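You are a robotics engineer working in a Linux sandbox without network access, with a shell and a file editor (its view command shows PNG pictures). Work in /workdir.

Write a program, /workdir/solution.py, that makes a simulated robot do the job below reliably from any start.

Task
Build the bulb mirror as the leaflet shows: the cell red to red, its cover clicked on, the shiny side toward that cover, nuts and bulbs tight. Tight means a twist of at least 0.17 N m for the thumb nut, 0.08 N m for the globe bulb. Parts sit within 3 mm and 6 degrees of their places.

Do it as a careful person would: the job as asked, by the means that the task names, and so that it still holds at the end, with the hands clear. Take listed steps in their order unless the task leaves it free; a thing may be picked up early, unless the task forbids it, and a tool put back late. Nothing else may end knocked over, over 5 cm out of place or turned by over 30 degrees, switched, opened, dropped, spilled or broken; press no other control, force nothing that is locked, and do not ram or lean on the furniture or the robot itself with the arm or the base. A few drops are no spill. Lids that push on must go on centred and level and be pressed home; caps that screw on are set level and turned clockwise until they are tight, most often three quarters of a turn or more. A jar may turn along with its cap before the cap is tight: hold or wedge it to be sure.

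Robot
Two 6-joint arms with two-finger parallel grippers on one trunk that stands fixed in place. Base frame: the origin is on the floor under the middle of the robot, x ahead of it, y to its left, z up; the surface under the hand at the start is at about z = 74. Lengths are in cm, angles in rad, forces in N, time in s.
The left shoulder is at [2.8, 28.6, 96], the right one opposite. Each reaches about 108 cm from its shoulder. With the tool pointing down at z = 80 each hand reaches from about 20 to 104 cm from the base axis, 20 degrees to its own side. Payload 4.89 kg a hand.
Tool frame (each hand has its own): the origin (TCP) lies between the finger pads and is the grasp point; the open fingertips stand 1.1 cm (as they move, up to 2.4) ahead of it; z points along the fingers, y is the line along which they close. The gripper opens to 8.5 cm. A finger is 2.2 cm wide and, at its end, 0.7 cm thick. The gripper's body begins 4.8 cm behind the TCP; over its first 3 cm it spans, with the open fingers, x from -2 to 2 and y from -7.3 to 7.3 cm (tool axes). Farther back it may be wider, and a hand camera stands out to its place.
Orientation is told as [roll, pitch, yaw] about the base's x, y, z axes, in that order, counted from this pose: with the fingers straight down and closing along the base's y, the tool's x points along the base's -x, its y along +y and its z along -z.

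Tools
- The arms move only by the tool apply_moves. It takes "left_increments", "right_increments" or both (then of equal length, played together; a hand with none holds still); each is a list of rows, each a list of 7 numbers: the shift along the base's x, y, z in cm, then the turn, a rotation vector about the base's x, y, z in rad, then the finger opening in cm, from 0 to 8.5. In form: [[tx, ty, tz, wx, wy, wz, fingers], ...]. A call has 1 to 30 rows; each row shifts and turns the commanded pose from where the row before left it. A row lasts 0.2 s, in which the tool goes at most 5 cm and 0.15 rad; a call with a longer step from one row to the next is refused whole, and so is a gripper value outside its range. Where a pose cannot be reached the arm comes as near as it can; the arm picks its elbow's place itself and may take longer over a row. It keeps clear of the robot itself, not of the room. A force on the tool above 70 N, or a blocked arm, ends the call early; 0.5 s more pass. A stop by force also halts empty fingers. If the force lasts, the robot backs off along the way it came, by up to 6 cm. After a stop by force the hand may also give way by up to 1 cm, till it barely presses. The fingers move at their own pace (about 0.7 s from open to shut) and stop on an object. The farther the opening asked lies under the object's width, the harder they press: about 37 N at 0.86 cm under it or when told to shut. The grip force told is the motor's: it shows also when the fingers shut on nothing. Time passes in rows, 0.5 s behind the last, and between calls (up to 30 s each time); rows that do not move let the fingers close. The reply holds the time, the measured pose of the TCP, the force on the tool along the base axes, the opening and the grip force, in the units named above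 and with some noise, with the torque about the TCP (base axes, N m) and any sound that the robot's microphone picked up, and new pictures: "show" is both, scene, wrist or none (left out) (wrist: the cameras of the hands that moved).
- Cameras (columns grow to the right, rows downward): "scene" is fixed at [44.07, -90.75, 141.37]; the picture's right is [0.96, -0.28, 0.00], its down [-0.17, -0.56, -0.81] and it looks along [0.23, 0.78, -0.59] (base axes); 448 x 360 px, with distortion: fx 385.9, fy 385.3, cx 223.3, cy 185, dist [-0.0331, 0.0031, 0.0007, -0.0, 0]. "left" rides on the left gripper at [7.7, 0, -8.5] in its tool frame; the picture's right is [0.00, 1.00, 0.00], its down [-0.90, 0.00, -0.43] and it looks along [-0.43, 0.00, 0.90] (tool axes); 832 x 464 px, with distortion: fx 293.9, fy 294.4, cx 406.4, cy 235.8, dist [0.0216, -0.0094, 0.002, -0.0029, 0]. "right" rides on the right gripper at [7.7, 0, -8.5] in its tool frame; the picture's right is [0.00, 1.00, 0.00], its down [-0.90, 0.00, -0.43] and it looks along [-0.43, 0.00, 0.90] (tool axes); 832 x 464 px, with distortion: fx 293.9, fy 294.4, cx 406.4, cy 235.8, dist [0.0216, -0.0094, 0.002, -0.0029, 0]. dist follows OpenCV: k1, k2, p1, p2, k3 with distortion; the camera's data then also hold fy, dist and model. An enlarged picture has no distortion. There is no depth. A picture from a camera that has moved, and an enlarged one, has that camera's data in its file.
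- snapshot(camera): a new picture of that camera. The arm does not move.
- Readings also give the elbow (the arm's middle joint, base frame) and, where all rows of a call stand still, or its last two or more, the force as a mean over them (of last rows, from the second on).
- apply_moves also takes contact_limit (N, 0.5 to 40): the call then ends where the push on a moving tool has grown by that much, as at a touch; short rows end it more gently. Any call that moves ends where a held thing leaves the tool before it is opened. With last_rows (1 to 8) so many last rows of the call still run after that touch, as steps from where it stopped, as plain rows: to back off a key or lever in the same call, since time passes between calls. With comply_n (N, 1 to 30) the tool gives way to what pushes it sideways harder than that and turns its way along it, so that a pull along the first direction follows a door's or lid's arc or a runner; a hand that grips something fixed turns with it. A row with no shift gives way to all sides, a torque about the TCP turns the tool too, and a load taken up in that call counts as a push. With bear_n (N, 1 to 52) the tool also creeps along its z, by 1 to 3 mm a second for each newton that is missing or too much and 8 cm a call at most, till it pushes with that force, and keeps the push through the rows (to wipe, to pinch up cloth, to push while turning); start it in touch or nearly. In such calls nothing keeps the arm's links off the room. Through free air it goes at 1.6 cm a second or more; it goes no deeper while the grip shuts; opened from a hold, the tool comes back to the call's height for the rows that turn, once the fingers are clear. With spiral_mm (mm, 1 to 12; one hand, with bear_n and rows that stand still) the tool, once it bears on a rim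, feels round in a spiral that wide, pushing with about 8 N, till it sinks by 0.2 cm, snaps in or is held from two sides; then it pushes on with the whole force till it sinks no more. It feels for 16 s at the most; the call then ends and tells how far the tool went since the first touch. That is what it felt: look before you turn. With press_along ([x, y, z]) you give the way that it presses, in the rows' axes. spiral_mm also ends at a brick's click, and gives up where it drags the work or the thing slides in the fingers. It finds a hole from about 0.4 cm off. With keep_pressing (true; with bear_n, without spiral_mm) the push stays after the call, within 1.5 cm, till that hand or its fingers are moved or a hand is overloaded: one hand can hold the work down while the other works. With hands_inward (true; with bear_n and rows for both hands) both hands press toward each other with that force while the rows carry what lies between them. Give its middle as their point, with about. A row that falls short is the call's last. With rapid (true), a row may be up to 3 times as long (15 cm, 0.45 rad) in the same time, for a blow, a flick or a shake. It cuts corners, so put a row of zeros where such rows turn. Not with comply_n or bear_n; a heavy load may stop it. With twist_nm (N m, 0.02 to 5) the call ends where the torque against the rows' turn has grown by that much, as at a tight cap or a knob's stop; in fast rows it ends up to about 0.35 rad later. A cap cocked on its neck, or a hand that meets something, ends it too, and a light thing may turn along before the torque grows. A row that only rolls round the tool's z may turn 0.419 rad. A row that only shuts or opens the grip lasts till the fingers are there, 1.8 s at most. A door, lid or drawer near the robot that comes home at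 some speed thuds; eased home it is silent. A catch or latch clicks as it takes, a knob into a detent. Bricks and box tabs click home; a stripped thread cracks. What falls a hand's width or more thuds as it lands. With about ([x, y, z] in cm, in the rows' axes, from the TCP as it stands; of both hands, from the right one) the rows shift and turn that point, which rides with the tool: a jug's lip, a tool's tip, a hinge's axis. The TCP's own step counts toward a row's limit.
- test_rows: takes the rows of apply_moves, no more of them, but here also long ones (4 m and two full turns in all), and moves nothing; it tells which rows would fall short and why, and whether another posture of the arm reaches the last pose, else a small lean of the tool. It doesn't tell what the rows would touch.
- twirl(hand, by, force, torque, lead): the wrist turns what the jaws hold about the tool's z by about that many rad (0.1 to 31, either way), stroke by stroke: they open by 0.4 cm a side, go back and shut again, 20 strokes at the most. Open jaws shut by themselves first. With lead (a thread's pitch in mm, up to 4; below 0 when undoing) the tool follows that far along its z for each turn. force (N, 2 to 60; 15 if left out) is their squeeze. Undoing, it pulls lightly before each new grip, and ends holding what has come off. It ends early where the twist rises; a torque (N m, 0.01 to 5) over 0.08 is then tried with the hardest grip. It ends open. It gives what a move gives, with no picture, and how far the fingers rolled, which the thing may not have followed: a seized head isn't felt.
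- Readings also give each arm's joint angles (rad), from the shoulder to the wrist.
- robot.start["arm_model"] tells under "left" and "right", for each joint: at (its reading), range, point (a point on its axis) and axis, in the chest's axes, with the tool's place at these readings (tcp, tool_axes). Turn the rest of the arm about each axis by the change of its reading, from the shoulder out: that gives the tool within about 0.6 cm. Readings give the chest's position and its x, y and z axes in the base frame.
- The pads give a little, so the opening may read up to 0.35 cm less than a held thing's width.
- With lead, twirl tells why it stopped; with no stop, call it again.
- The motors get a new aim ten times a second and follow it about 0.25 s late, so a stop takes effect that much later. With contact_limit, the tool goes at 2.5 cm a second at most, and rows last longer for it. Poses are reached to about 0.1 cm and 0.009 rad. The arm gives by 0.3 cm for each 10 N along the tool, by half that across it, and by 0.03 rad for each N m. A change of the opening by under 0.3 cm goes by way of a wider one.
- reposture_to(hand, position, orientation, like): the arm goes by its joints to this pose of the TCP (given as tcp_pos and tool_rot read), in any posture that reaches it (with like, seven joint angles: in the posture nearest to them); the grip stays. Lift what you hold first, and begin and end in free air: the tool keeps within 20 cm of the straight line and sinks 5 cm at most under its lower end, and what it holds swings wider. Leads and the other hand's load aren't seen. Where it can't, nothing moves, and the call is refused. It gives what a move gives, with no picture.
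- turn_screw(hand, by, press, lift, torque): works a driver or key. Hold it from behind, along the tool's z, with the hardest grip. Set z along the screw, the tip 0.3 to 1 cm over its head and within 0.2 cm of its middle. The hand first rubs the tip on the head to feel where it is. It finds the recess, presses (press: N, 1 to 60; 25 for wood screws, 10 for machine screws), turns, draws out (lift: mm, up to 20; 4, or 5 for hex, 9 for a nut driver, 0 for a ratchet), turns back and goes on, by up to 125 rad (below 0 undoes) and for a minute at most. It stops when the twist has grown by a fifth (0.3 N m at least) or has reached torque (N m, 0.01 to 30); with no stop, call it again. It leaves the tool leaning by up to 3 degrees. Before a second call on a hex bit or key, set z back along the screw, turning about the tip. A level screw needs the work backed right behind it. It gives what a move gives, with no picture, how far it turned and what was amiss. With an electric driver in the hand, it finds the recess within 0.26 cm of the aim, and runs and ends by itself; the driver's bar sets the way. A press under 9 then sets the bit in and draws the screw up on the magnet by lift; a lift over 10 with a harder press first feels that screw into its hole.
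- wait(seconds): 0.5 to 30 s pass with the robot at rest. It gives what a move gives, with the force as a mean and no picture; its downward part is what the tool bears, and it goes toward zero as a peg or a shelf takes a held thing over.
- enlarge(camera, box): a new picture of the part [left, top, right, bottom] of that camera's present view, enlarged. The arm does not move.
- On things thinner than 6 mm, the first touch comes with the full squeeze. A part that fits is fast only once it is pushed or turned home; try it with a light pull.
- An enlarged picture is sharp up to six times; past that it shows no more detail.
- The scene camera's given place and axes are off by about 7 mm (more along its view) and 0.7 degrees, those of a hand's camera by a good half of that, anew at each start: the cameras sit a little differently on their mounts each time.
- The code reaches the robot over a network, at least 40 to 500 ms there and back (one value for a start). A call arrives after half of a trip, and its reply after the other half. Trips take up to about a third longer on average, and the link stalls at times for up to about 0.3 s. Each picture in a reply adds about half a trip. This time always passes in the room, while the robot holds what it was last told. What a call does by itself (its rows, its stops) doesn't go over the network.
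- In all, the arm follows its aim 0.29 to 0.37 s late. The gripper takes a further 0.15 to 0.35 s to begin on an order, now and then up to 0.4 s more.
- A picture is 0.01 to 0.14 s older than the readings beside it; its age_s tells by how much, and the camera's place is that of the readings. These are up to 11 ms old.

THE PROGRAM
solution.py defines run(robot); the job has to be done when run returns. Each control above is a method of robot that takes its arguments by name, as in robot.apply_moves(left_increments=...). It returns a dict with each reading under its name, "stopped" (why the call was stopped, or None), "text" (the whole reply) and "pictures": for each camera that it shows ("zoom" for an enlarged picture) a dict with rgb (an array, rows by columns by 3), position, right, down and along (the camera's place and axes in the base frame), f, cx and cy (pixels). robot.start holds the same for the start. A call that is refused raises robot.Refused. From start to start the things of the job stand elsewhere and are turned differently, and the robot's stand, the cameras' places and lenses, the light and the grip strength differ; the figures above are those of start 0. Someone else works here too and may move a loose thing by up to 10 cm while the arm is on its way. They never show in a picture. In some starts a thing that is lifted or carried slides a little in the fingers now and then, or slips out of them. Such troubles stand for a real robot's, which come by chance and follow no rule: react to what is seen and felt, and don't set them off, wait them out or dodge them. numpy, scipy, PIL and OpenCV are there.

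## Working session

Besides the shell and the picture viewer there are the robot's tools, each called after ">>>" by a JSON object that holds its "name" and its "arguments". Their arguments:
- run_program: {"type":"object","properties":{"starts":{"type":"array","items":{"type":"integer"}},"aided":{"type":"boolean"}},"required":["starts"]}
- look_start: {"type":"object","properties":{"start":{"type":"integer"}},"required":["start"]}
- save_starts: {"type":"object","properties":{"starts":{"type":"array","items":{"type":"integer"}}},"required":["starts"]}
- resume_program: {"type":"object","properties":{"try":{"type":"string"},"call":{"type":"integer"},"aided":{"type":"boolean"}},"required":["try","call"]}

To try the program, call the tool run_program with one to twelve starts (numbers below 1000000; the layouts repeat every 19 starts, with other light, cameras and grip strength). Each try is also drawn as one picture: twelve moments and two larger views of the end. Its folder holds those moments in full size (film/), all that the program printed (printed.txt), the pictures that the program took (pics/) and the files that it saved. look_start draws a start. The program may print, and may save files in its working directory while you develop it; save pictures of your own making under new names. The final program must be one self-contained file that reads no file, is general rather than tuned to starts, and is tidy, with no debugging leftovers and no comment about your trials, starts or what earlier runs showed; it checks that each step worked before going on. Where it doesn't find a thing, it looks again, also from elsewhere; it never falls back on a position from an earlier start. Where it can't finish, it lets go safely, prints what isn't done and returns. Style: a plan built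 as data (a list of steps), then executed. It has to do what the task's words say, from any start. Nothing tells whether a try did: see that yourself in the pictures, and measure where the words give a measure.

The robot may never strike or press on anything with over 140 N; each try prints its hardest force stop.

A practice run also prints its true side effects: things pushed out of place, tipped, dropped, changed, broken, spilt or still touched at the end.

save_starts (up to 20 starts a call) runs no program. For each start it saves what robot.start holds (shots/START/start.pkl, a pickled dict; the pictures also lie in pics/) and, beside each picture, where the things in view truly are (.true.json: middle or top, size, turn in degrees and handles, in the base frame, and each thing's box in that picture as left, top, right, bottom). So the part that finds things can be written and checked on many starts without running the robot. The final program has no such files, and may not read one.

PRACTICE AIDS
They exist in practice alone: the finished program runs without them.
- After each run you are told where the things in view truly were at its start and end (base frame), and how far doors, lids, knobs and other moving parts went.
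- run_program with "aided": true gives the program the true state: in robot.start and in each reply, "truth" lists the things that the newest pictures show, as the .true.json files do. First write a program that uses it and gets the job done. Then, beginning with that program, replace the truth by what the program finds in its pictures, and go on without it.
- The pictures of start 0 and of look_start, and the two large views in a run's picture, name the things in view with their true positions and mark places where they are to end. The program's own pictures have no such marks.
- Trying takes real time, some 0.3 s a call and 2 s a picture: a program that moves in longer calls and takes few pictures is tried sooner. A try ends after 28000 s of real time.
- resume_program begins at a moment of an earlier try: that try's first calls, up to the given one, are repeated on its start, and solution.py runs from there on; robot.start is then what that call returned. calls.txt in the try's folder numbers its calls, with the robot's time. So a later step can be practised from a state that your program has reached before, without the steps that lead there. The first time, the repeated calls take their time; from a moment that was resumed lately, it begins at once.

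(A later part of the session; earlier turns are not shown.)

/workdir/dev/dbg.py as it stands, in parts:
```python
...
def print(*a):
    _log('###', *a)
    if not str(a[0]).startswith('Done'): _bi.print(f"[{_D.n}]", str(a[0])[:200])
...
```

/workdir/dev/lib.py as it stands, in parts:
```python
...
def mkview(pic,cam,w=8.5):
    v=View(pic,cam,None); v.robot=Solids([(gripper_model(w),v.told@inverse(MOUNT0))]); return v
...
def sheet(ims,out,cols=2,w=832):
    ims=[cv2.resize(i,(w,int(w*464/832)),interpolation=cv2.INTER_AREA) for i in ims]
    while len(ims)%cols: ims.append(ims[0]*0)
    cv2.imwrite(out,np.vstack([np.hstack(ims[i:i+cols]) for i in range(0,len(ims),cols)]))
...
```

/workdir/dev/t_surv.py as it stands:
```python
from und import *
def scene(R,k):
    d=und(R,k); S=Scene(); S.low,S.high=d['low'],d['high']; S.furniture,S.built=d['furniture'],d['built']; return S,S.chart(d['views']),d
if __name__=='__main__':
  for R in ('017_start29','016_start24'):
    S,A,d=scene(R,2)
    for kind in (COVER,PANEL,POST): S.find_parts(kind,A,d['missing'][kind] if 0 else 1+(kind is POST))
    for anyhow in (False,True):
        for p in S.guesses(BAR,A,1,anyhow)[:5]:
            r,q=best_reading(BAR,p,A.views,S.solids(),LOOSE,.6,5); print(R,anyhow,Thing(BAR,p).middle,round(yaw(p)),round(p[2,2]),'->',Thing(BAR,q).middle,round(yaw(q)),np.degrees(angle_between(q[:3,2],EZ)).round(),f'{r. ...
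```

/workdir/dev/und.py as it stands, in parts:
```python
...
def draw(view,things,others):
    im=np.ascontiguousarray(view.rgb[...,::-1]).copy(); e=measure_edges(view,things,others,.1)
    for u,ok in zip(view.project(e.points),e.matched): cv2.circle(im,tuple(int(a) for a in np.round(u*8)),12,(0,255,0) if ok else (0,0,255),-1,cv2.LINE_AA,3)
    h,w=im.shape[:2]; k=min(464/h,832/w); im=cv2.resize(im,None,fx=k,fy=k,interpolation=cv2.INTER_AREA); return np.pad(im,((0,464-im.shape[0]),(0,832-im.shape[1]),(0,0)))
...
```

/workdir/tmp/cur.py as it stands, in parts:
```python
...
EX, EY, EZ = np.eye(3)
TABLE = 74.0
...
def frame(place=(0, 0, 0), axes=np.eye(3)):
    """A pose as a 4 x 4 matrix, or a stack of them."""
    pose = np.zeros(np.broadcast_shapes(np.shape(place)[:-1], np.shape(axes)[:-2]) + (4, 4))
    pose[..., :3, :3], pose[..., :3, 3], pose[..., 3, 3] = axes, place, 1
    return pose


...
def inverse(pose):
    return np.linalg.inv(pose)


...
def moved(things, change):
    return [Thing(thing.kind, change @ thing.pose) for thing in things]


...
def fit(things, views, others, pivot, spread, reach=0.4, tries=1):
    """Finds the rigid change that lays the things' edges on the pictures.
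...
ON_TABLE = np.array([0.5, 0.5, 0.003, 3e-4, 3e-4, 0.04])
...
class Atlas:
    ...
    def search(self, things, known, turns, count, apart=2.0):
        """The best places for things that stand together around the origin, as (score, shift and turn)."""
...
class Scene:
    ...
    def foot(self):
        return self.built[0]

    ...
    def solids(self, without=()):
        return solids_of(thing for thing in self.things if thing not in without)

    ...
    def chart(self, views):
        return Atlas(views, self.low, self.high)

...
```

```bash
cd /workdir/dev && export OMP_NUM_THREADS=1 OPENBLAS_NUM_THREADS=1 && grep -n "snapshot\|###" ../runs/019_start38/log.txt | sed -n 17,45p | cut -c1-60 | tr '\n' ';'; cat > t_foot.py <<'E'
from t_surv import *
R='019_start38'
S,A,d=scene(R,122); cams={v.side:v.camera for v in d['views']}
def load(lo,hi):
    vs=[]
    for f in sorted(glob.glob(f'/workdir/runs/{R}/pics/*.json')):
        n,side=os.path.basename(f)[:-5].split('_')[:2]
        if lo<=int(n)<=hi and side in cams:
            j=json.load(open(f)); j['rgb']=cv2.imread(f[:-4]+'png')[...,::-1]; vs.append(mkview(j,cams[side]))
    return vs
vs=load(376,391); print(len(vs)); A=S.chart(vs)
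built = moved(S.built, frame(TABLE * EZ) @ inverse(S.foot.pose))
for sc,ch in A.search(built,S.furniture,range(0,360,4),3): print(sc,ch[:3,3],yaw(ch))
r=fit(S.built,vs,S.solids(S.built),S.foot.pose,ON_TABLE,.9); print(r.edges,r.shown,r.colour)
sheet([draw(v,S.built,S.solids(S.built)) for v in vs],'/workdir/tmp/a.png',3,600)
E
python t_foot.py
```

```text
541:360 l snapshot  survey>overview>glance;544:363 r snapshot  survey>overview>glance;546:365 l snapshot  survey>overview>glance;548:367 r snapshot  survey>overview>glance;550:369 r snapshot  survey>overview>glance;552:371 l snapshot  survey>overview>glance;554:373 r snapshot  survey>overview>glance;556:375 l snapshot  survey>overview>glance;573:377 l snapshot  survey>overview>glance;575:379 r snapshot  survey>overview>glance;577:381 l snapshot  survey>overview>glance;579:383 r snapshot  survey>overview>glance;581:385 r snapshot  survey>overview>glance;583:387 l snapshot  survey>overview>glance;585:389 r snapshot  survey>overview>glance;587:391 l snapshot  survey>overview>glance;588:### At the second nut: the foot is not to be seen.;590:393 l snapshot  survey>overview>glance;592:395 r snapshot  survey>overview>glance;594:397 l snapshot  survey>overview>glance;596:### One view is left out: there is no free way for the r;598:400 r snapshot  survey>overview>glance;600:### One view is left out: there is no free way for the l;602:403 r snapshot  survey>overview>glance;604:405 l snapshot  survey>overview>glance;605:### At the second nut: the foot is not to be seen.;607:407 l snapshot  survey>overview>glance;609:409 r snapshot  survey>overview>glance;611:411 l snapshot  survey>overview>glance;0Traceback (most recent call last):
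  File "/workdir/dev/t_foot.py", line 13, in <module>
    for sc,ch in A.search(built,S.furniture,range(0,360,4),3): print(sc,ch[:3,3],yaw(ch))
                 ~~~~~~~~^^^^^^^^^^^^^^^^^^^^^^^^^^^^^^^^^^^^
  File "/workdir/tmp/cur.py", line 899, in search
    layers = {key: np.pad(self.layer(*key, masks[key[0]]), border) for key in set(keys)}
                          ~~~~~~~~~~^^^^^^^^^^^^^^^^^^^^^
  File "/workdir/tmp/cur.py", line 879, in layer
    return (votes / voters / 255).astype(np.float32)
           ^^^^^^^^^^^^^^^^^^^^^^^^^^^^^
AttributeError: 'float' object has no attribute 'astype'
```

View /workdir/tmp/a.png

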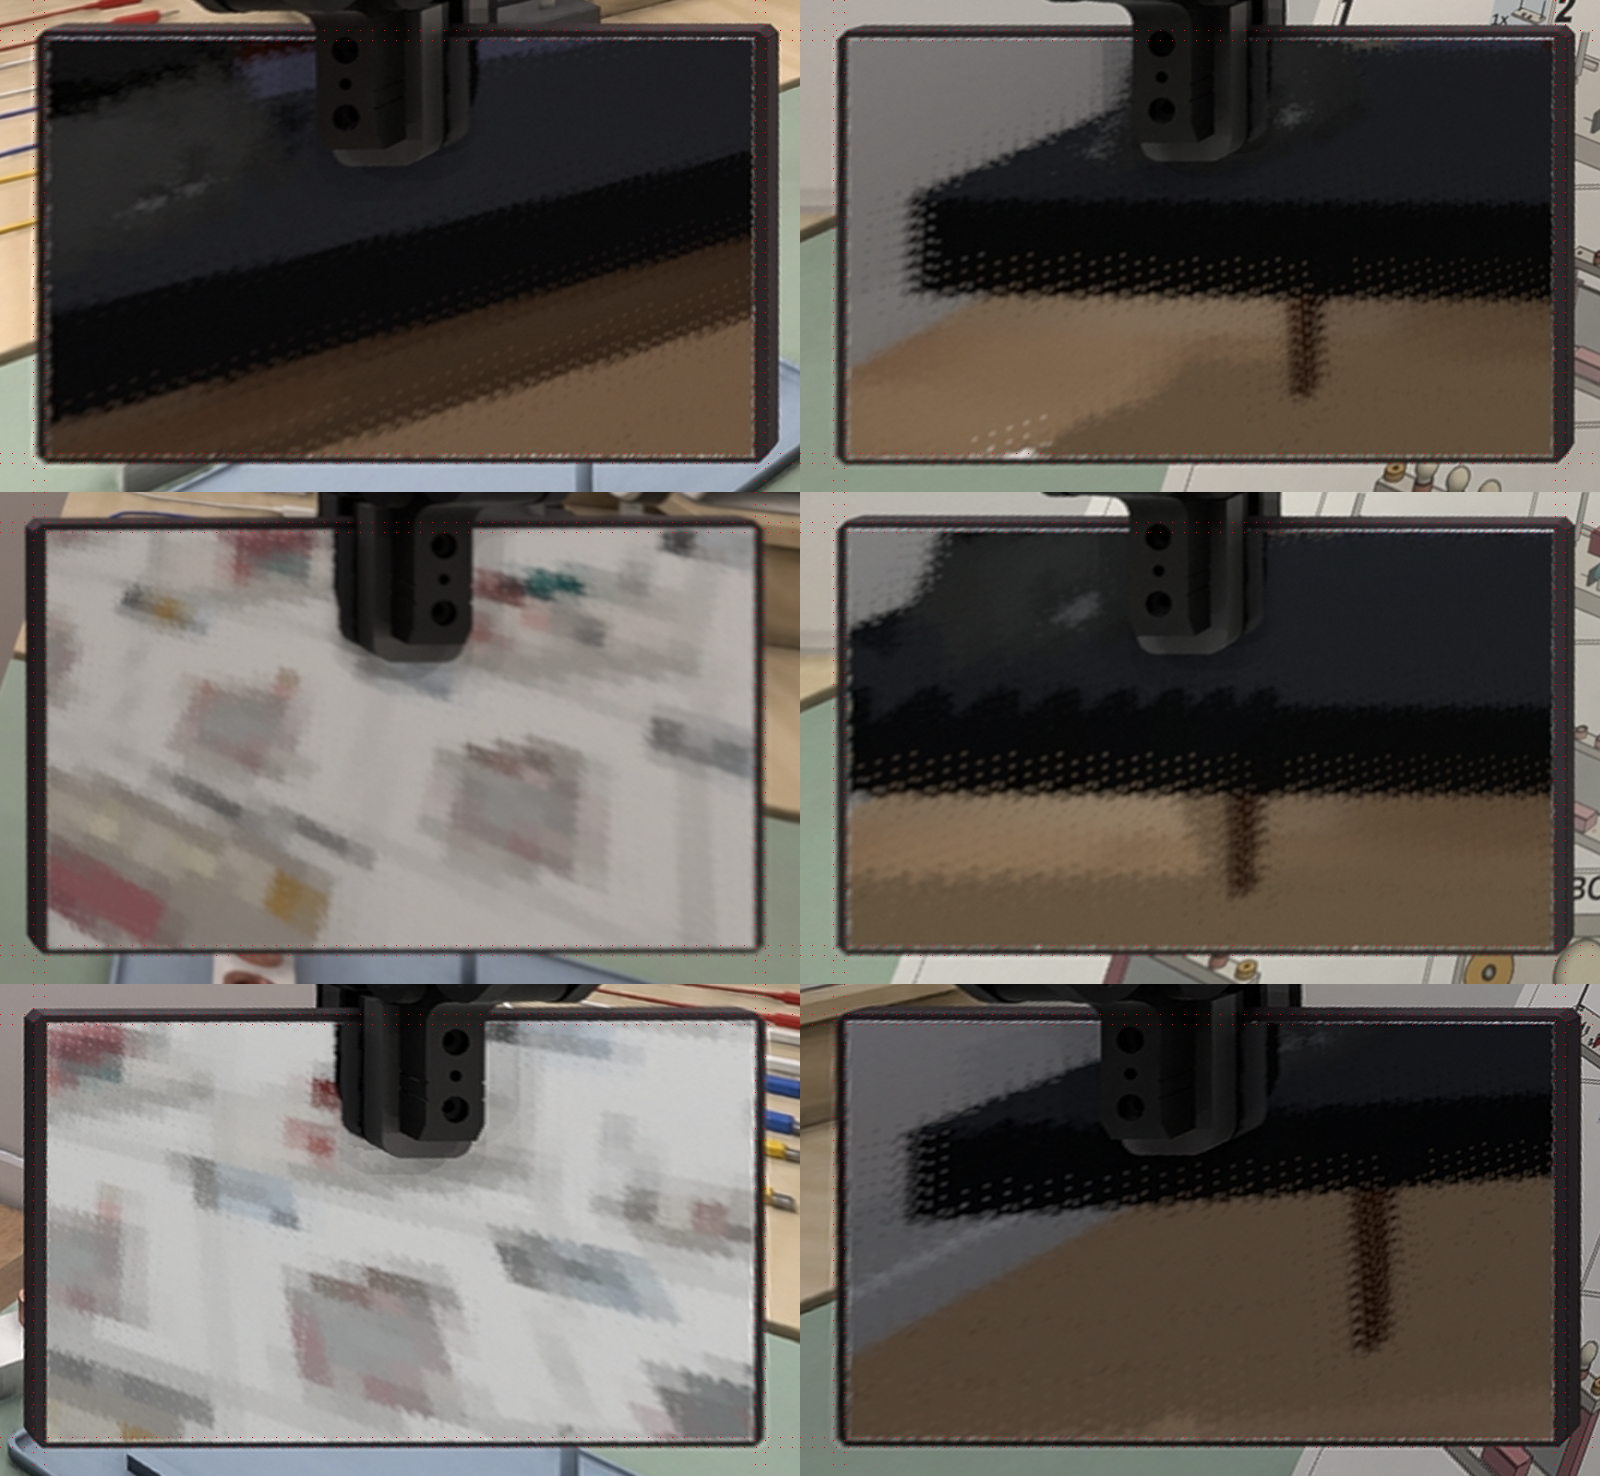

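```bash
cd /workdir && wc -l src/*.py && cat src/_head.py src/a_geometry.py src/b_models.py src/c_kit.py
```

```text
    15 src/_head.py
    86 src/a_geometry.py
   318 src/b_models.py
   131 src/c_kit.py
   387 src/d_vision.py
   133 src/e_scene.py
   243 src/f_arms.py
   154 src/g_planning.py
   664 src/h_builder.py
  2131 total
"""Builds the bulb mirror: cell, cover, posts, panel, light bar, nuts and bulbs onto its foot.

Every part is described by a small solid model. The hand cameras are calibrated on the foot, parts are
found by colour and measured by fitting the models' edges, and each part is measured once more in the
fingers, by both hands' cameras, before it is put in. Lengths are in cm, angles in rad.
"""
from dataclasses import dataclass, field
from functools import lru_cache
from itertools import permutations, product

import cv2
import numpy as np
from scipy.ndimage import gaussian_filter1d
from scipy.spatial.transform import Rotation

# ---------------------------------------------------------------- geometry
EX, EY, EZ = np.eye(3)
TABLE = 74.0
DOWN = np.diag([-1.0, 1.0, -1.0])


def norm(vectors):
    return np.linalg.norm(vectors, axis=-1)


def unit(vectors):
    vectors = np.asarray(vectors, float)
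    return vectors / (norm(vectors)[..., None] + 1e-12)


def rot(vector):
    return Rotation.from_rotvec(vector).as_matrix()


def rotvec(matrix):
    return Rotation.from_matrix(matrix[..., :3, :3]).as_rotvec()


def frame(place=(0, 0, 0), axes=np.eye(3)):
    """A pose as a 4 x 4 matrix, or a stack of them."""
    pose = np.zeros(np.broadcast_shapes(np.shape(place)[:-1], np.shape(axes)[:-2]) + (4, 4))
    pose[..., :3, :3], pose[..., :3, 3], pose[..., 3, 3] = axes, place, 1
    return pose


def turned(axis, degrees):
    return frame(axes=rot(np.radians(degrees) * axis))


def inverse(pose):
    return np.linalg.inv(pose)


def carry(pose, points):
    """Points given in a pose's frame (or in each of a stack of poses), in the outer frame."""
    points = np.asarray(points, float)
    origin = pose[..., :3, 3]
    return points @ np.swapaxes(pose[..., :3, :3], -1, -2) + (origin if points.ndim == 1 else origin[..., None, :])


def shifted(pose, step):
    return frame(pose[..., :3, 3] + step, pose[..., :3, :3])


def twist(change):
    return frame(change[:3], rot(change[3:6]))


def wrap(angle):
    return (angle + np.pi) % (2 * np.pi) - np.pi


def angle_between(a, b):
    return np.arccos(np.clip((unit(a) * unit(b)).sum(-1), -1, 1))


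def lean(tool):
    """How far a tool (or each of a stack) points away from straight down."""
    return angle_between(tool[..., :3, 2], -EZ)


def gap(a, b):
    """Distance and angle between two poses."""
    return norm(a[:3, 3] - b[:3, 3]), norm(rotvec(b @ inverse(a)))


def between(a, b, count):
    """Poses on the straight way from a to b, without a."""
    share = np.arange(1, count + 1)[:, None] / count
    return frame(a[:3, 3] + share * (b[:3, 3] - a[:3, 3]), rot(share * rotvec(b @ inverse(a))) @ a[:3, :3])


def circle(count):
    angles = (np.arange(count) + 0.5) * 2 * np.pi / count
    return np.stack([np.cos(angles), np.sin(angles), 0 * angles], 1)


def lattice(*axes):
    return np.array(list(product(*axes)), float)


# ---------------------------------------------------------------- shapes
BOX, ROD, BALL = range(3)
NONE = np.zeros(3)
GLOBE = 3.04 * EZ  # the middle of a bulb's globe


class Model:
    """A rigid shape: its solids, the edges that show in pictures, and spots of known colour."""

    def __init__(self, detail=0.25):
        self.detail = detail
        self.solids = np.zeros((0, 8))  # kind, middle, half size, rounding
        self.edges = np.zeros((0, 13))  # point, direction, normals of the two faces, rounding
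        self.balls = []
        self.spots = np.zeros((0, 6))  # point, normal (none: it shows from all sides)
        self.colours = np.zeros(0, str)

    def solid(self, low, high, kind=BOX, rounding=0.0):
        low, high = np.minimum(low, high), np.maximum(low, high)
        self.solids = np.vstack([self.solids, np.r_[kind, (low + high) / 2, (high - low) / 2, rounding]])

    def edge(self, points, direction, first, second, rounding=0.0):
        columns = [np.broadcast_to(vector, points.shape) for vector in (points, direction, first, second)]
        self.edges = np.vstack([self.edges, np.column_stack(columns + [np.full(len(points), rounding)])])

    def line(self, start, end, first, second=None, rounding=0.0):
        """A straight edge between two faces; with one face, a marking on it."""
        start, way = np.array(start, float), np.subtract(end, start)
        count = int(np.clip(norm(way) / self.detail, 3, 20))
        margin = min(0.25, 0.12 / norm(way))
        share = margin + (1 - 2 * margin) * (np.arange(count) + 0.5) / count
        self.edge(start + share[:, None] * way, unit(way), first, first if second is None else second, rounding)

    def ring(self, middle, radius, normal, rim=False, rounding=0.0, count=24):
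        """A circle on a face: the rim of a cylinder, or the mouth of a hole."""
        out = circle(count)
        points = middle + (radius - rounding) * out - rounding * normal
        self.edge(points, np.cross(EZ, out), normal, out if rim else normal, rounding)

    def box(self, low, high, rounding=0.0, standing=False):
        """A box with its edges; those that a standing box stands on lie in shadow and are left out."""
        self.solid(low, high, BOX, rounding)
        middle, half = np.add(low, high) / 2, np.abs(np.subtract(high, low)) / 2 - rounding
        for along, a, b in product(range(3), (-1, 1), (-1, 1)):
            first, second, way = a * np.eye(3)[along - 2], b * np.eye(3)[along - 1], half * np.eye(3)[along]
            if not (standing and (first + second)[2] < 0):
                point = middle + half * (first + second)
                self.line(point - way, point + way, first, second, rounding)

    def rod(self, x, y, bottom, top, radius, rims=(), rounding=0.0):
        self.solid([x - radius, y - radius, bottom], [x + radius, y + radius, top], ROD, rounding)
        for start, end in ((bottom, top), (top, bottom)):
            self.line([x, y, start], [x, y, end], NONE, rounding=radius)
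        for side in rims:
            self.ring(np.array([x, y, top if side > 0 else bottom]), radius, side * EZ, True, rounding)

    def ball(self, middle, radius):
        self.solid(middle - radius, middle + radius, BALL)
        self.balls.append((middle, radius))

    def paint(self, colour, points, normal=NONE):
        points = np.array(points, float)
        self.spots = np.vstack([self.spots, np.hstack([points, np.broadcast_to(normal, points.shape)])])
        self.colours = np.append(self.colours, [colour] * len(points))

    @lru_cache(maxsize=None)
    def skin(self, spacing):
        """Points all over the solids' surfaces."""
        points = []
        for kind, middle, half in zip(self.solids[:, 0], self.solids[:, 1:4], self.solids[:, 4:7]):
            step = max(spacing, half.max() / 12, np.median(half) / 2.5)
            cube = lattice(*[np.linspace(-1, 1, int(np.ceil(2 * size / step)) + 1) for size in half])
            cube = cube[np.abs(cube).max(1) == 1]
            if kind == ROD:
                cube[:, :2] = unit(cube[:, :2]) * np.abs(cube[:, :2]).max(1, keepdims=True)
            points.append(middle + half * (unit(cube) if kind == BALL else cube))
        return np.vstack(points)

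    def outline(self, eye):
        """The edges that face an eye: points, directions, outward normals, and which are on the silhouette."""
        points, ways, first, second = (self.edges[:, k:k + 3] for k in (0, 3, 6, 9))
        rounding = self.edges[:, 12]
        sight = unit(points - eye)
        out = unit(np.cross(ways, sight))
        out *= np.where(((first + second) * out).sum(1) < 0, -1, 1)[:, None]
        facing = np.sort([(first * sight).sum(1), (second * sight).sum(1)], 0)
        outer = ~first.any(1) | ((facing[0] < -0.06) & (facing[1] > 0))
        shown = outer | ((rounding == 0) & (facing[1] < -0.1))
        found = [((points + out * rounding[:, None])[shown], ways[shown], out[shown], outer[shown])]
        for middle, radius in self.balls:
            sight, ratio = unit(middle - eye), radius / norm(middle - eye)
            across = unit(np.cross(sight, [0.6, 0.64, 0.48]))
            out = circle(40) @ np.array([across, np.cross(sight, across), sight]) * np.sqrt(1 - ratio ** 2) - ratio * sight
            found.append((middle + radius * out, unit(np.cross(sight, out)), out, np.ones(40, bool)))
        return [np.concatenate(column) for column in zip(*found)]


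class Solids:
    """The solids of several models, each at its pose."""

    def __init__(self, placed, margin=0.0):
        placed = list(placed)
        rows = np.vstack([np.zeros((0, 8))] + [model.solids for model, _ in placed])
        poses = np.array([pose for model, pose in placed for _ in model.solids]).reshape(-1, 4, 4)
        self.kind, self.half, self.rounding = rows[:, 0], rows[:, 4:7] + margin, rows[:, 7]
        self.axes = poses[:, :3, :3]
        self.middle = (poses @ np.c_[rows[:, 1:4], np.ones(len(rows))][..., None])[:, :3, 0]

    def __add__(self, other):
        both = Solids([])
        vars(both).update({name: np.concatenate([column, vars(other)[name]]) for name, column in vars(self).items()})
        return both

    def distance(self, points, far=3.0):
        """How far each point is from the nearest solid, up to far."""
        flat = points.reshape(-1, 3)
        nearest = np.full(len(flat), far)
        extent = (np.abs(self.axes) @ self.half[..., None])[..., 0] + far
        near = ((self.middle + extent > flat.min(0)) & (self.middle - extent < flat.max(0))).all(1)
        for k in np.flatnonzero(near):
            close = np.flatnonzero((np.abs(flat - self.middle[k]) < extent[k]).all(1))
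            local, half = np.abs((flat[close] - self.middle[k]) @ self.axes[k]), self.half[k]
            if self.kind[k] == BOX:
                over = local - half
            elif self.kind[k] == ROD:
                over = np.c_[norm(local[:, :2]) - half[0], local[:, 2] - half[2]]
            else:
                over = norm(local)[:, None] - half[0]
            nearest[close] = np.minimum(nearest[close], norm(np.maximum(over, 0)) + np.minimum(over.max(1), 0))
        return nearest.reshape(points.shape[:-1])

    def hides(self, points, eye, grow):
        """Which points are hidden from the eye by the solids, grown by a margin."""
        if not len(points) or not len(self.kind):
            return np.zeros(len(points), bool)
        way = points.mean(0) - eye
        along = np.clip((self.middle - eye) @ way / (way @ way), 0, 1)
        near = norm(eye + along[:, None] * way - self.middle) < norm(self.half) + norm(points - eye - way).max() + 1
        kind, axes = self.kind[near, None], self.axes[near]
        half = (self.half + grow - 0.42 * self.rounding[:, None] * (grow < 0))[near, None]
        start, ray = (points - self.middle[near, None]) @ axes, (eye - points) @ axes + 1e-9
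        ends = (-half - start) / ray, (half - start) / ray
        enter, leave = np.minimum(*ends).max(2), np.maximum(*ends).min(2)
        across = np.where(kind[..., None] == ROD, [1, 1, 0], 1)
        start, ray = start * across, ray * across
        length = (ray * ray).sum(2)
        closest = -(start * ray).sum(2) / length
        inside = closest ** 2 - ((start * start).sum(2) - half[..., 0] ** 2) / length
        chord = np.where(kind == BOX, np.inf, np.sqrt(np.maximum(inside, 0)))
        enter, leave = np.maximum(enter, closest - chord), np.minimum(leave, closest + chord)
        return ((leave > np.maximum(enter, 0)) & (enter < 1)).any(0)


def tip_reach(opening):
    """How far the fingertips stand ahead of the TCP."""
    return float(np.interp(opening, (2, 3.3, 5, 6, 8.5), (2.42, 2.33, 2.1, 1.9, 1.1)))


@lru_cache(maxsize=None)
def gripper_model(opening):
    model, tip, pad = Model(), tip_reach(opening), opening / 2
    for side in (-1, 1):
        model.solid([-1.1, side * pad, tip - 3.75], [1.1, side * (pad + 0.7), tip])
        model.solid([-1.1, side * (pad + 0.7), tip - 4.3], [1.1, side * (pad + 1.4), tip - 0.65])
        model.solid([-2, side * pad, -4.8], [2, side * (pad + 3.3), tip - 4.3])
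    model.solid([-2, -7.4, -10], [2, 7.4, -4.8])
    model.solid([-3.75, -3.75, -16], [3.75, 3.75, -8], ROD)
    model.solid([-5.5, -1.5, -12.3], [-3, 1.5, -8.5])
    return model


def camera_model():
    model = Model()
    model.solid([3, -2, -12], [9.3, 2, -8])
    return model


def foot_model():
    model = Model()
    model.box([-11.8, -4.5, 0], [11.8, 4.5, 2.2], 0.42, standing=True)
    for side in (-1, 1):
        model.rod(10 * side, 2, 3.2, 14.3, 0.3)
        model.rod(10 * side, 2, 14.3, 16.0, 0.29)
        model.solid([10 * side - 0.25, 1.75, 16], [10 * side + 0.25, 2.25, 16.3], ROD)
        model.box([3.345 * side, -3.69, 2.2], [3.635 * side, -1.11, 3.9], 0.11, standing=True)
        model.solid([1.8 * side, -3.6, 2.2], [2.4 * side, -1.2, 3.6])
        model.solid([9.3 * side, 0.7, 2.2], [10.7 * side, 3.3, 3.0])
        for end in (-1, 1):
            model.line([5 * side + 0.09 * end, -2.4 + 0.09 * side, 2.21], [5 * side + 0.5 * end, -2.4 + 0.09 * side, 2.21], EZ)
            model.line([5 * side + 0.09 * end, -2.4 - 0.09 * side, 2.21], [5 * side + 0.5 * end, -2.4 - 0.09 * side, 2.21], EZ)
    model.paint("white", lattice((-11, -7.5, 7.5, 11), (-3.6, -1), [2.2]))
    model.paint("white", lattice((-7.5, -4, 0, 4, 7.5), (0.5, 3.6), [2.2]))
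    model.paint("red", lattice([3.49], (-3.1, -2.4, -1.7), (3.0, 3.6)))
    model.paint("dark", lattice([-3.49], (-3.1, -2.4, -1.7), [3.3]))
    return model


def cell_model():
    model = Model()
    model.rod(0, 0, -3.2, 3.2, 0.9, (-1, 1), 0.05)
    model.edge(0.9 * circle(32) + 2.06 * EZ, np.cross(EZ, circle(32)), circle(32), circle(32))
    model.paint("teal", lattice([0], [0], np.linspace(-2.7, 1.2, 6)))
    model.paint("red", lattice([0], [0], (2.5, 2.8)))
    return model


def cover_model():
    model = Model()
    model.box([-4, -1.65, 0], [4, 1.65, 2.3])
    model.solid([-3.8, -1.45, 2.3], [3.8, 1.45, 2.5])
    for side in (-1, 1):
        for z, normal in ((2.5, EZ), (0, -EZ)):
            model.line([-3.8, 1.45 * side, z], [3.8, 1.45 * side, z], normal)
            model.line([3.8 * side, -1.45, z], [3.8 * side, 1.45, z], normal)
    model.paint("pink", lattice(np.linspace(-3.4, 3.4, 5), (-1.1, 1.1), (0.8, 1.9)))
    return model


def post_model():
    model = Model()
    model.solid([-1, -1, 0], [0.7, 1, 11])
    for z, normal in ((0, -EZ), (11, EZ)):
        model.line([-1, -1, z], [-1, 1, z], normal, -EX)
        model.line([0.71, -0.4, z], [0.71, 0.4, z], normal)
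        model.ring(z * EZ, 0.52, normal)
    for side in (-1, 1):
        model.solid([0.7, 0.5 * side, 0], [1.4, side, 11])
        model.line([-1, side, 0], [-1, side, 11], -EX, side * EY)
        model.line([1.4, side, 0], [1.4, side, 11], EX, side * EY)
        model.line([1.4, 0.315 * side, 1], [1.4, 0.315 * side, 10], EX)
        for z, normal in ((0, -EZ), (11, EZ)):
            model.line([-1, side, z], [1.4, side, z], normal, side * EY)
            model.line([1.4, side, z], [1.4, 0.55 * side, z], normal, EX)
        model.line([0.71, 0.5 * side, 11], [1.4, 0.5 * side, 11], EZ)
    model.paint("pink", lattice((-0.5, 0.7), (-0.6, 0.6), np.linspace(0.8, 10.2, 5)))
    return model


def panel_model():
    model = Model()
    model.box([-9.16, -0.25, 0], [9.16, 0.25, 10.9], 0.14)
    mirror = [[-8.85, -0.25, 0.2], [8.85, -0.25, 0.2], [8.85, -0.25, 10.7], [-8.85, -0.25, 10.7]]
    for k in range(4):
        model.line(mirror[k - 1], mirror[k], -EY)
    face = lattice((-7, -2.5, 2.5, 7), [0], (4, 6.5, 9))
    model.paint("dark", face + 0.25 * EY, EY)
    model.paint("shiny", face - 0.25 * EY, -EY)
    return model


def bar_model():
    model = Model()
    model.box([-11.4, -1.5, 0], [11.4, 1.5, 1.75])
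    for x in (-10, 10):
        model.ring(np.array([x, 0, 1.75]), 0.36, EZ, count=12)
    for x in (-5.2, 0, 5.2):
        model.rod(x, 0, 1.75, 3.2, 1.13, [1], 0.05)
        model.ring(np.array([x, 0, 3.2]), 0.9, EZ, count=12)
        model.paint("copper", [x, 0, 2.7] + 0.6 * circle(3))
    model.paint("white", lattice((-10.9, -9, -7.5, -2.6, 2.6, 7.5, 9, 10.9), (-0.9, 0.9), [1.4]))
    return model


def nut_model():
    model = Model(0.15)
    model.rod(0, 0, 0.28, 1.265, 1.235, (-1, 1))
    model.rod(0, 0, 0, 0.28, 0.7, [-1])
    model.ring(1.265 * EZ, 0.34, EZ, count=12)
    model.paint("brass", 0.8 * circle(8) + 0.8 * EZ)
    return model


def bulb_model():
    model = Model(0.1)
    model.ball(GLOBE, 1.4)
    model.rod(0, 0, 1.24, 2.0, 0.9, [-1])
    model.rod(0, 0, 0.3, 1.24, 0.7, [-1])
    model.solid([-0.4, -0.4, 0], [0.4, 0.4, 0.3], ROD)
    model.paint("cream", np.vstack([0.85 * circle(8), NONE]) + GLOBE)
    model.paint("milky", 0.55 * circle(6) + 1.4 * EZ)
    return model


def leaflet_model():
    """In the frame of its sheet, which leans back; the stand behind it is taken as solid."""
    model = Model(1.0)
    model.solid([-21, 0.05, 0], [21, 17, 30.6])
    corners = [[-21, 0, 0], [21, 0, 0], [21, 0, 30.6], [-21, 0, 30.6]]
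    for k in range(4):
        model.line(corners[k - 1], corners[k], -EY)
    model.paint("paper", lattice((-20.3, -10, 0, 10, 20.3), [0], (0.7, 4, 10, 18)))
    model.paint("ground", lattice(np.linspace(-20, 20, 7), [-0.8], [-0.4]))
    model.paint("ground", lattice((-22, 22), [0], (0, 1.5, 3, 6)))
    return model


def tray_model(furniture):
    model = Model(0.5)
    model.solid([-12, -12, 0], [12, 12, 0.5])
    for side in (-1, 1):
        model.solid([11.5 * side, -12, 0], [12 * side, 12, 0.9])
        model.solid([-12, 11.5 * side, 0], [12, 12 * side, 0.9])
        model.line([12 * side, -11.3, 0.7], [12 * side, 11.3, 0.7], EZ)
        model.line([-11.3, 12 * side, 0.7], [11.3, 12 * side, 0.7], EZ)
        if furniture == "cups":
            model.solid([6.1 * side - 0.3, 0.3, 0.5], [6.1 * side + 0.3, 0.9, 1.6], ROD)
            for y in (-7.8, -5.6):
                model.solid([2.05 * side - 6.15, y, 0.5], [2.05 * side - 5.85, y + 0.2, 1.1])
        else:
            model.box([7.2 * side, -8.3, 0.5], [8.2 * side, -4.1, 1.5], standing=True)
            model.solid([4.6 * side, 8.6, 0.5], [6.4 * side, 9.8, 3.5])
    for x in (-7.2, 0, 7.2) if furniture == "cups" else ():
        model.rod(x, 7.7, 0.5, 2, 1.2, [1])
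        model.ring(np.array([x, 7.7, 2]), 0.85, EZ, count=12)
    model.paint("tray", lattice(np.linspace(-11, 11, 5), np.linspace(-11, 11, 5), [0.5]))
    return model


# ---------------------------------------------------------------- the kit
UPRIGHT = np.eye(4)
HALF_TURN = (UPRIGHT, turned(EZ, 180))
QUARTERS = tuple(turned(EZ, angle) for angle in (0, 90, 180, 270))
ANY_SPIN = tuple(turned(EZ, angle) for angle in range(0, 360, 15))


def about(point, turn):
    return frame(point) @ turn @ frame(-np.asarray(point, float))


@dataclass(frozen=True)
class Hold:
    """A way to pinch a part: where, across which of its axes, and how deep the tips may go past that point."""
    point: tuple
    across: int
    width: float
    depths: tuple
    cost: float = 0.0


@dataclass(frozen=True)
class Thread:
    """A thread: how far above its seat the part rests before it is turned, and the twist that makes it tight."""
    start: float
    pitch: float
    tight: float


@dataclass(frozen=True, eq=False)
class Kind:
    name: str
    model: Model
    rests: tuple = (UPRIGHT,)  # the ways in which it can lie, the usual ones first
    usual: int = 1
    alike: tuple = (UPRIGHT,)  # turns that leave it the same
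    mistakable: tuple = (UPRIGHT,)  # turns that leave it looking nearly the same
    overturned: tuple = ()  # more such turns, which only a fall brings about
    holds: tuple = ()
    force: float = np.inf  # how hard the fingers may press on it
    entry: float = 0.0  # the height above its seat at which it first meets its mate
    clicks: bool = False  # whether a catch holds it there
    thread: Thread = None


FOOT = Kind("foot", foot_model(), mistakable=HALF_TURN)
LEAFLET = Kind("leaflet", leaflet_model(), rests=(turned(EX, -30),))
BULB_TRAY = Kind("bulb tray", tray_model("cups"))
FRAME_TRAY = Kind("frame tray", tray_model("clips"))
CELL = Kind("cell", cell_model(), rests=(turned(EY, 90), UPRIGHT, turned(EY, 180)), alike=ANY_SPIN,
            holds=(Hold((0, 0, 0), 1, 1.8, (0.55, 0.35)), Hold((0, 0, 0.9), 1, 1.8, (0.55,), 0.6),
                   Hold((0, 0, -0.9), 1, 1.8, (0.55,), 0.6)), entry=1.4, clicks=True)
COVER = Kind("cover", cover_model(), rests=(UPRIGHT, turned(EX, 90), turned(EY, 90)), alike=HALF_TURN,
             overturned=(about((0, 0, 1.25), turned(EX, 180)),),
             holds=(Hold((0, 0, 1.7), 1, 3.3, (0.8, 0.4)), Hold((2.4, 0, 1.7), 1, 3.3, (0.8,), 0.8),
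                    Hold((0, 0, 1.3), 0, 8.0, (0.7, 0.3), 1.0)), entry=1.7, clicks=True)
POST = Kind("post", post_model(), rests=(UPRIGHT, turned(EX, 90), turned(EY, 90)),
            alike=(UPRIGHT, about((0, 0, 5.5), turned(EX, 180))),
            mistakable=tuple(about((0.2, 0, 0), turn) for turn in ANY_SPIN[::3]),
            holds=(Hold((0.1, 0, 9.0), 1, 2.0, (1.2, 0.6)), Hold((0.2, 0, 9.0), 0, 2.4, (1.2, 0.6), 0.5)),
            entry=14.1)
PANEL = Kind("panel", panel_model(), rests=(turned(EX, 90), turned(EX, -90)), usual=0,
             alike=(UPRIGHT, about((0, 0, 5.45), turned(EY, 180))), mistakable=HALF_TURN,
             holds=(Hold((0, 0, 9.0), 1, 0.5, (1.3, 0.5)), Hold((4, 0, 9.0), 1, 0.5, (1.3,), 0.8),
                    Hold((-4, 0, 9.0), 1, 0.5, (1.3,), 0.8)), entry=11.0)
BAR = Kind("light bar", bar_model(), rests=(UPRIGHT, turned(EX, 90), turned(EX, 180)), alike=HALF_TURN,
           holds=(Hold((0, 0, 0.9), 1, 3.0, (0.55, 0.2, -0.1)), Hold((2.6, 0, 0.9), 1, 3.0, (0.55, 0.2), 0.5),
                  Hold((5.2, 0, 0.9), 1, 3.0, (0.55,), 1.2)), entry=3.1)
NUT = Kind("nut", nut_model(), rests=(UPRIGHT, turned(EX, 90)), alike=ANY_SPIN,
           overturned=(about((0, 0, 0.7), turned(EX, 180)),),
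           holds=(Hold((0, 0, 0.8), 1, 2.45, (0.45, 0.25)),), entry=0.7, thread=Thread(0.63, 0.1, 0.17))
BULB = Kind("bulb", bulb_model(), rests=(UPRIGHT, turned(EY, 75)), usual=2, alike=ANY_SPIN,
            holds=(Hold(tuple(GLOBE), 1, 2.8, (1.0, 0.6)),), force=15, entry=0.42, thread=Thread(0.83, 0.25, 0.08))

PANEL_CLIPS = frame((0, 9.2, 0.5))


@dataclass(frozen=True, eq=False)
class Step:
    """One part, and its seat in the foot's frame: x toward the red plate, y from the cell toward the rods."""
    name: str
    kind: Kind
    seat: np.ndarray


PLAN = [
    Step("the cell, red end to the red plate", CELL, frame((0, -2.4, 3.27)) @ turned(EY, 90)),
    Step("the cover", COVER, frame((0, -2.4, 2.24))),
    Step("the first post, groove inward", POST, frame((10, 2, 2.2)) @ turned(EZ, 180)),
    Step("the second post, groove inward", POST, frame((-10, 2, 2.2))),
    Step("the panel, shiny side to the cover", PANEL, frame((0, 2, 2.2))),
    Step("the light bar", BAR, frame((0, 2, 13.2))),
    Step("the first nut", NUT, frame((10, 2, 14.97))),
    Step("the second nut", NUT, frame((-10, 2, 14.97))),
    Step("the middle bulb", BULB, frame((0, 2, 15.15))),
    Step("the second bulb", BULB, frame((5.2, 2, 15.15))),
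    Step("the third bulb", BULB, frame((-5.2, 2, 15.15))),
]


@dataclass(eq=False)
class Thing:
    kind: Kind
    pose: np.ndarray
    views: list = field(default_factory=list)  # pictures that show it where it is now
    awkward: int = 0  # how often the fingers have tried to get at it

    @property
    def middle(self):
        return carry(self.pose, self.kind.model.spots[:, :3].mean(0))

    def skin(self, spacing=0.7):
        return carry(self.pose, self.kind.model.skin(spacing))


def solids_of(things):
    return Solids((thing.kind.model, thing.pose) for thing in things)


def moved(things, change):
    return [Thing(thing.kind, change @ thing.pose) for thing in things]


def offset(kind, pose, place):
    """How far a part is from a place, in cm and rad, whichever way round it may equally sit."""
    if kind.alike is ANY_SPIN:
        return norm(pose[:3, 3] - place[:3, 3]), angle_between(pose[:3, 2], place[:3, 2])
    middle = frame(Thing(kind, UPRIGHT).middle)
    return min((gap(pose @ turn @ middle, place @ middle) for turn in kind.alike), key=lambda found: found[1])
```

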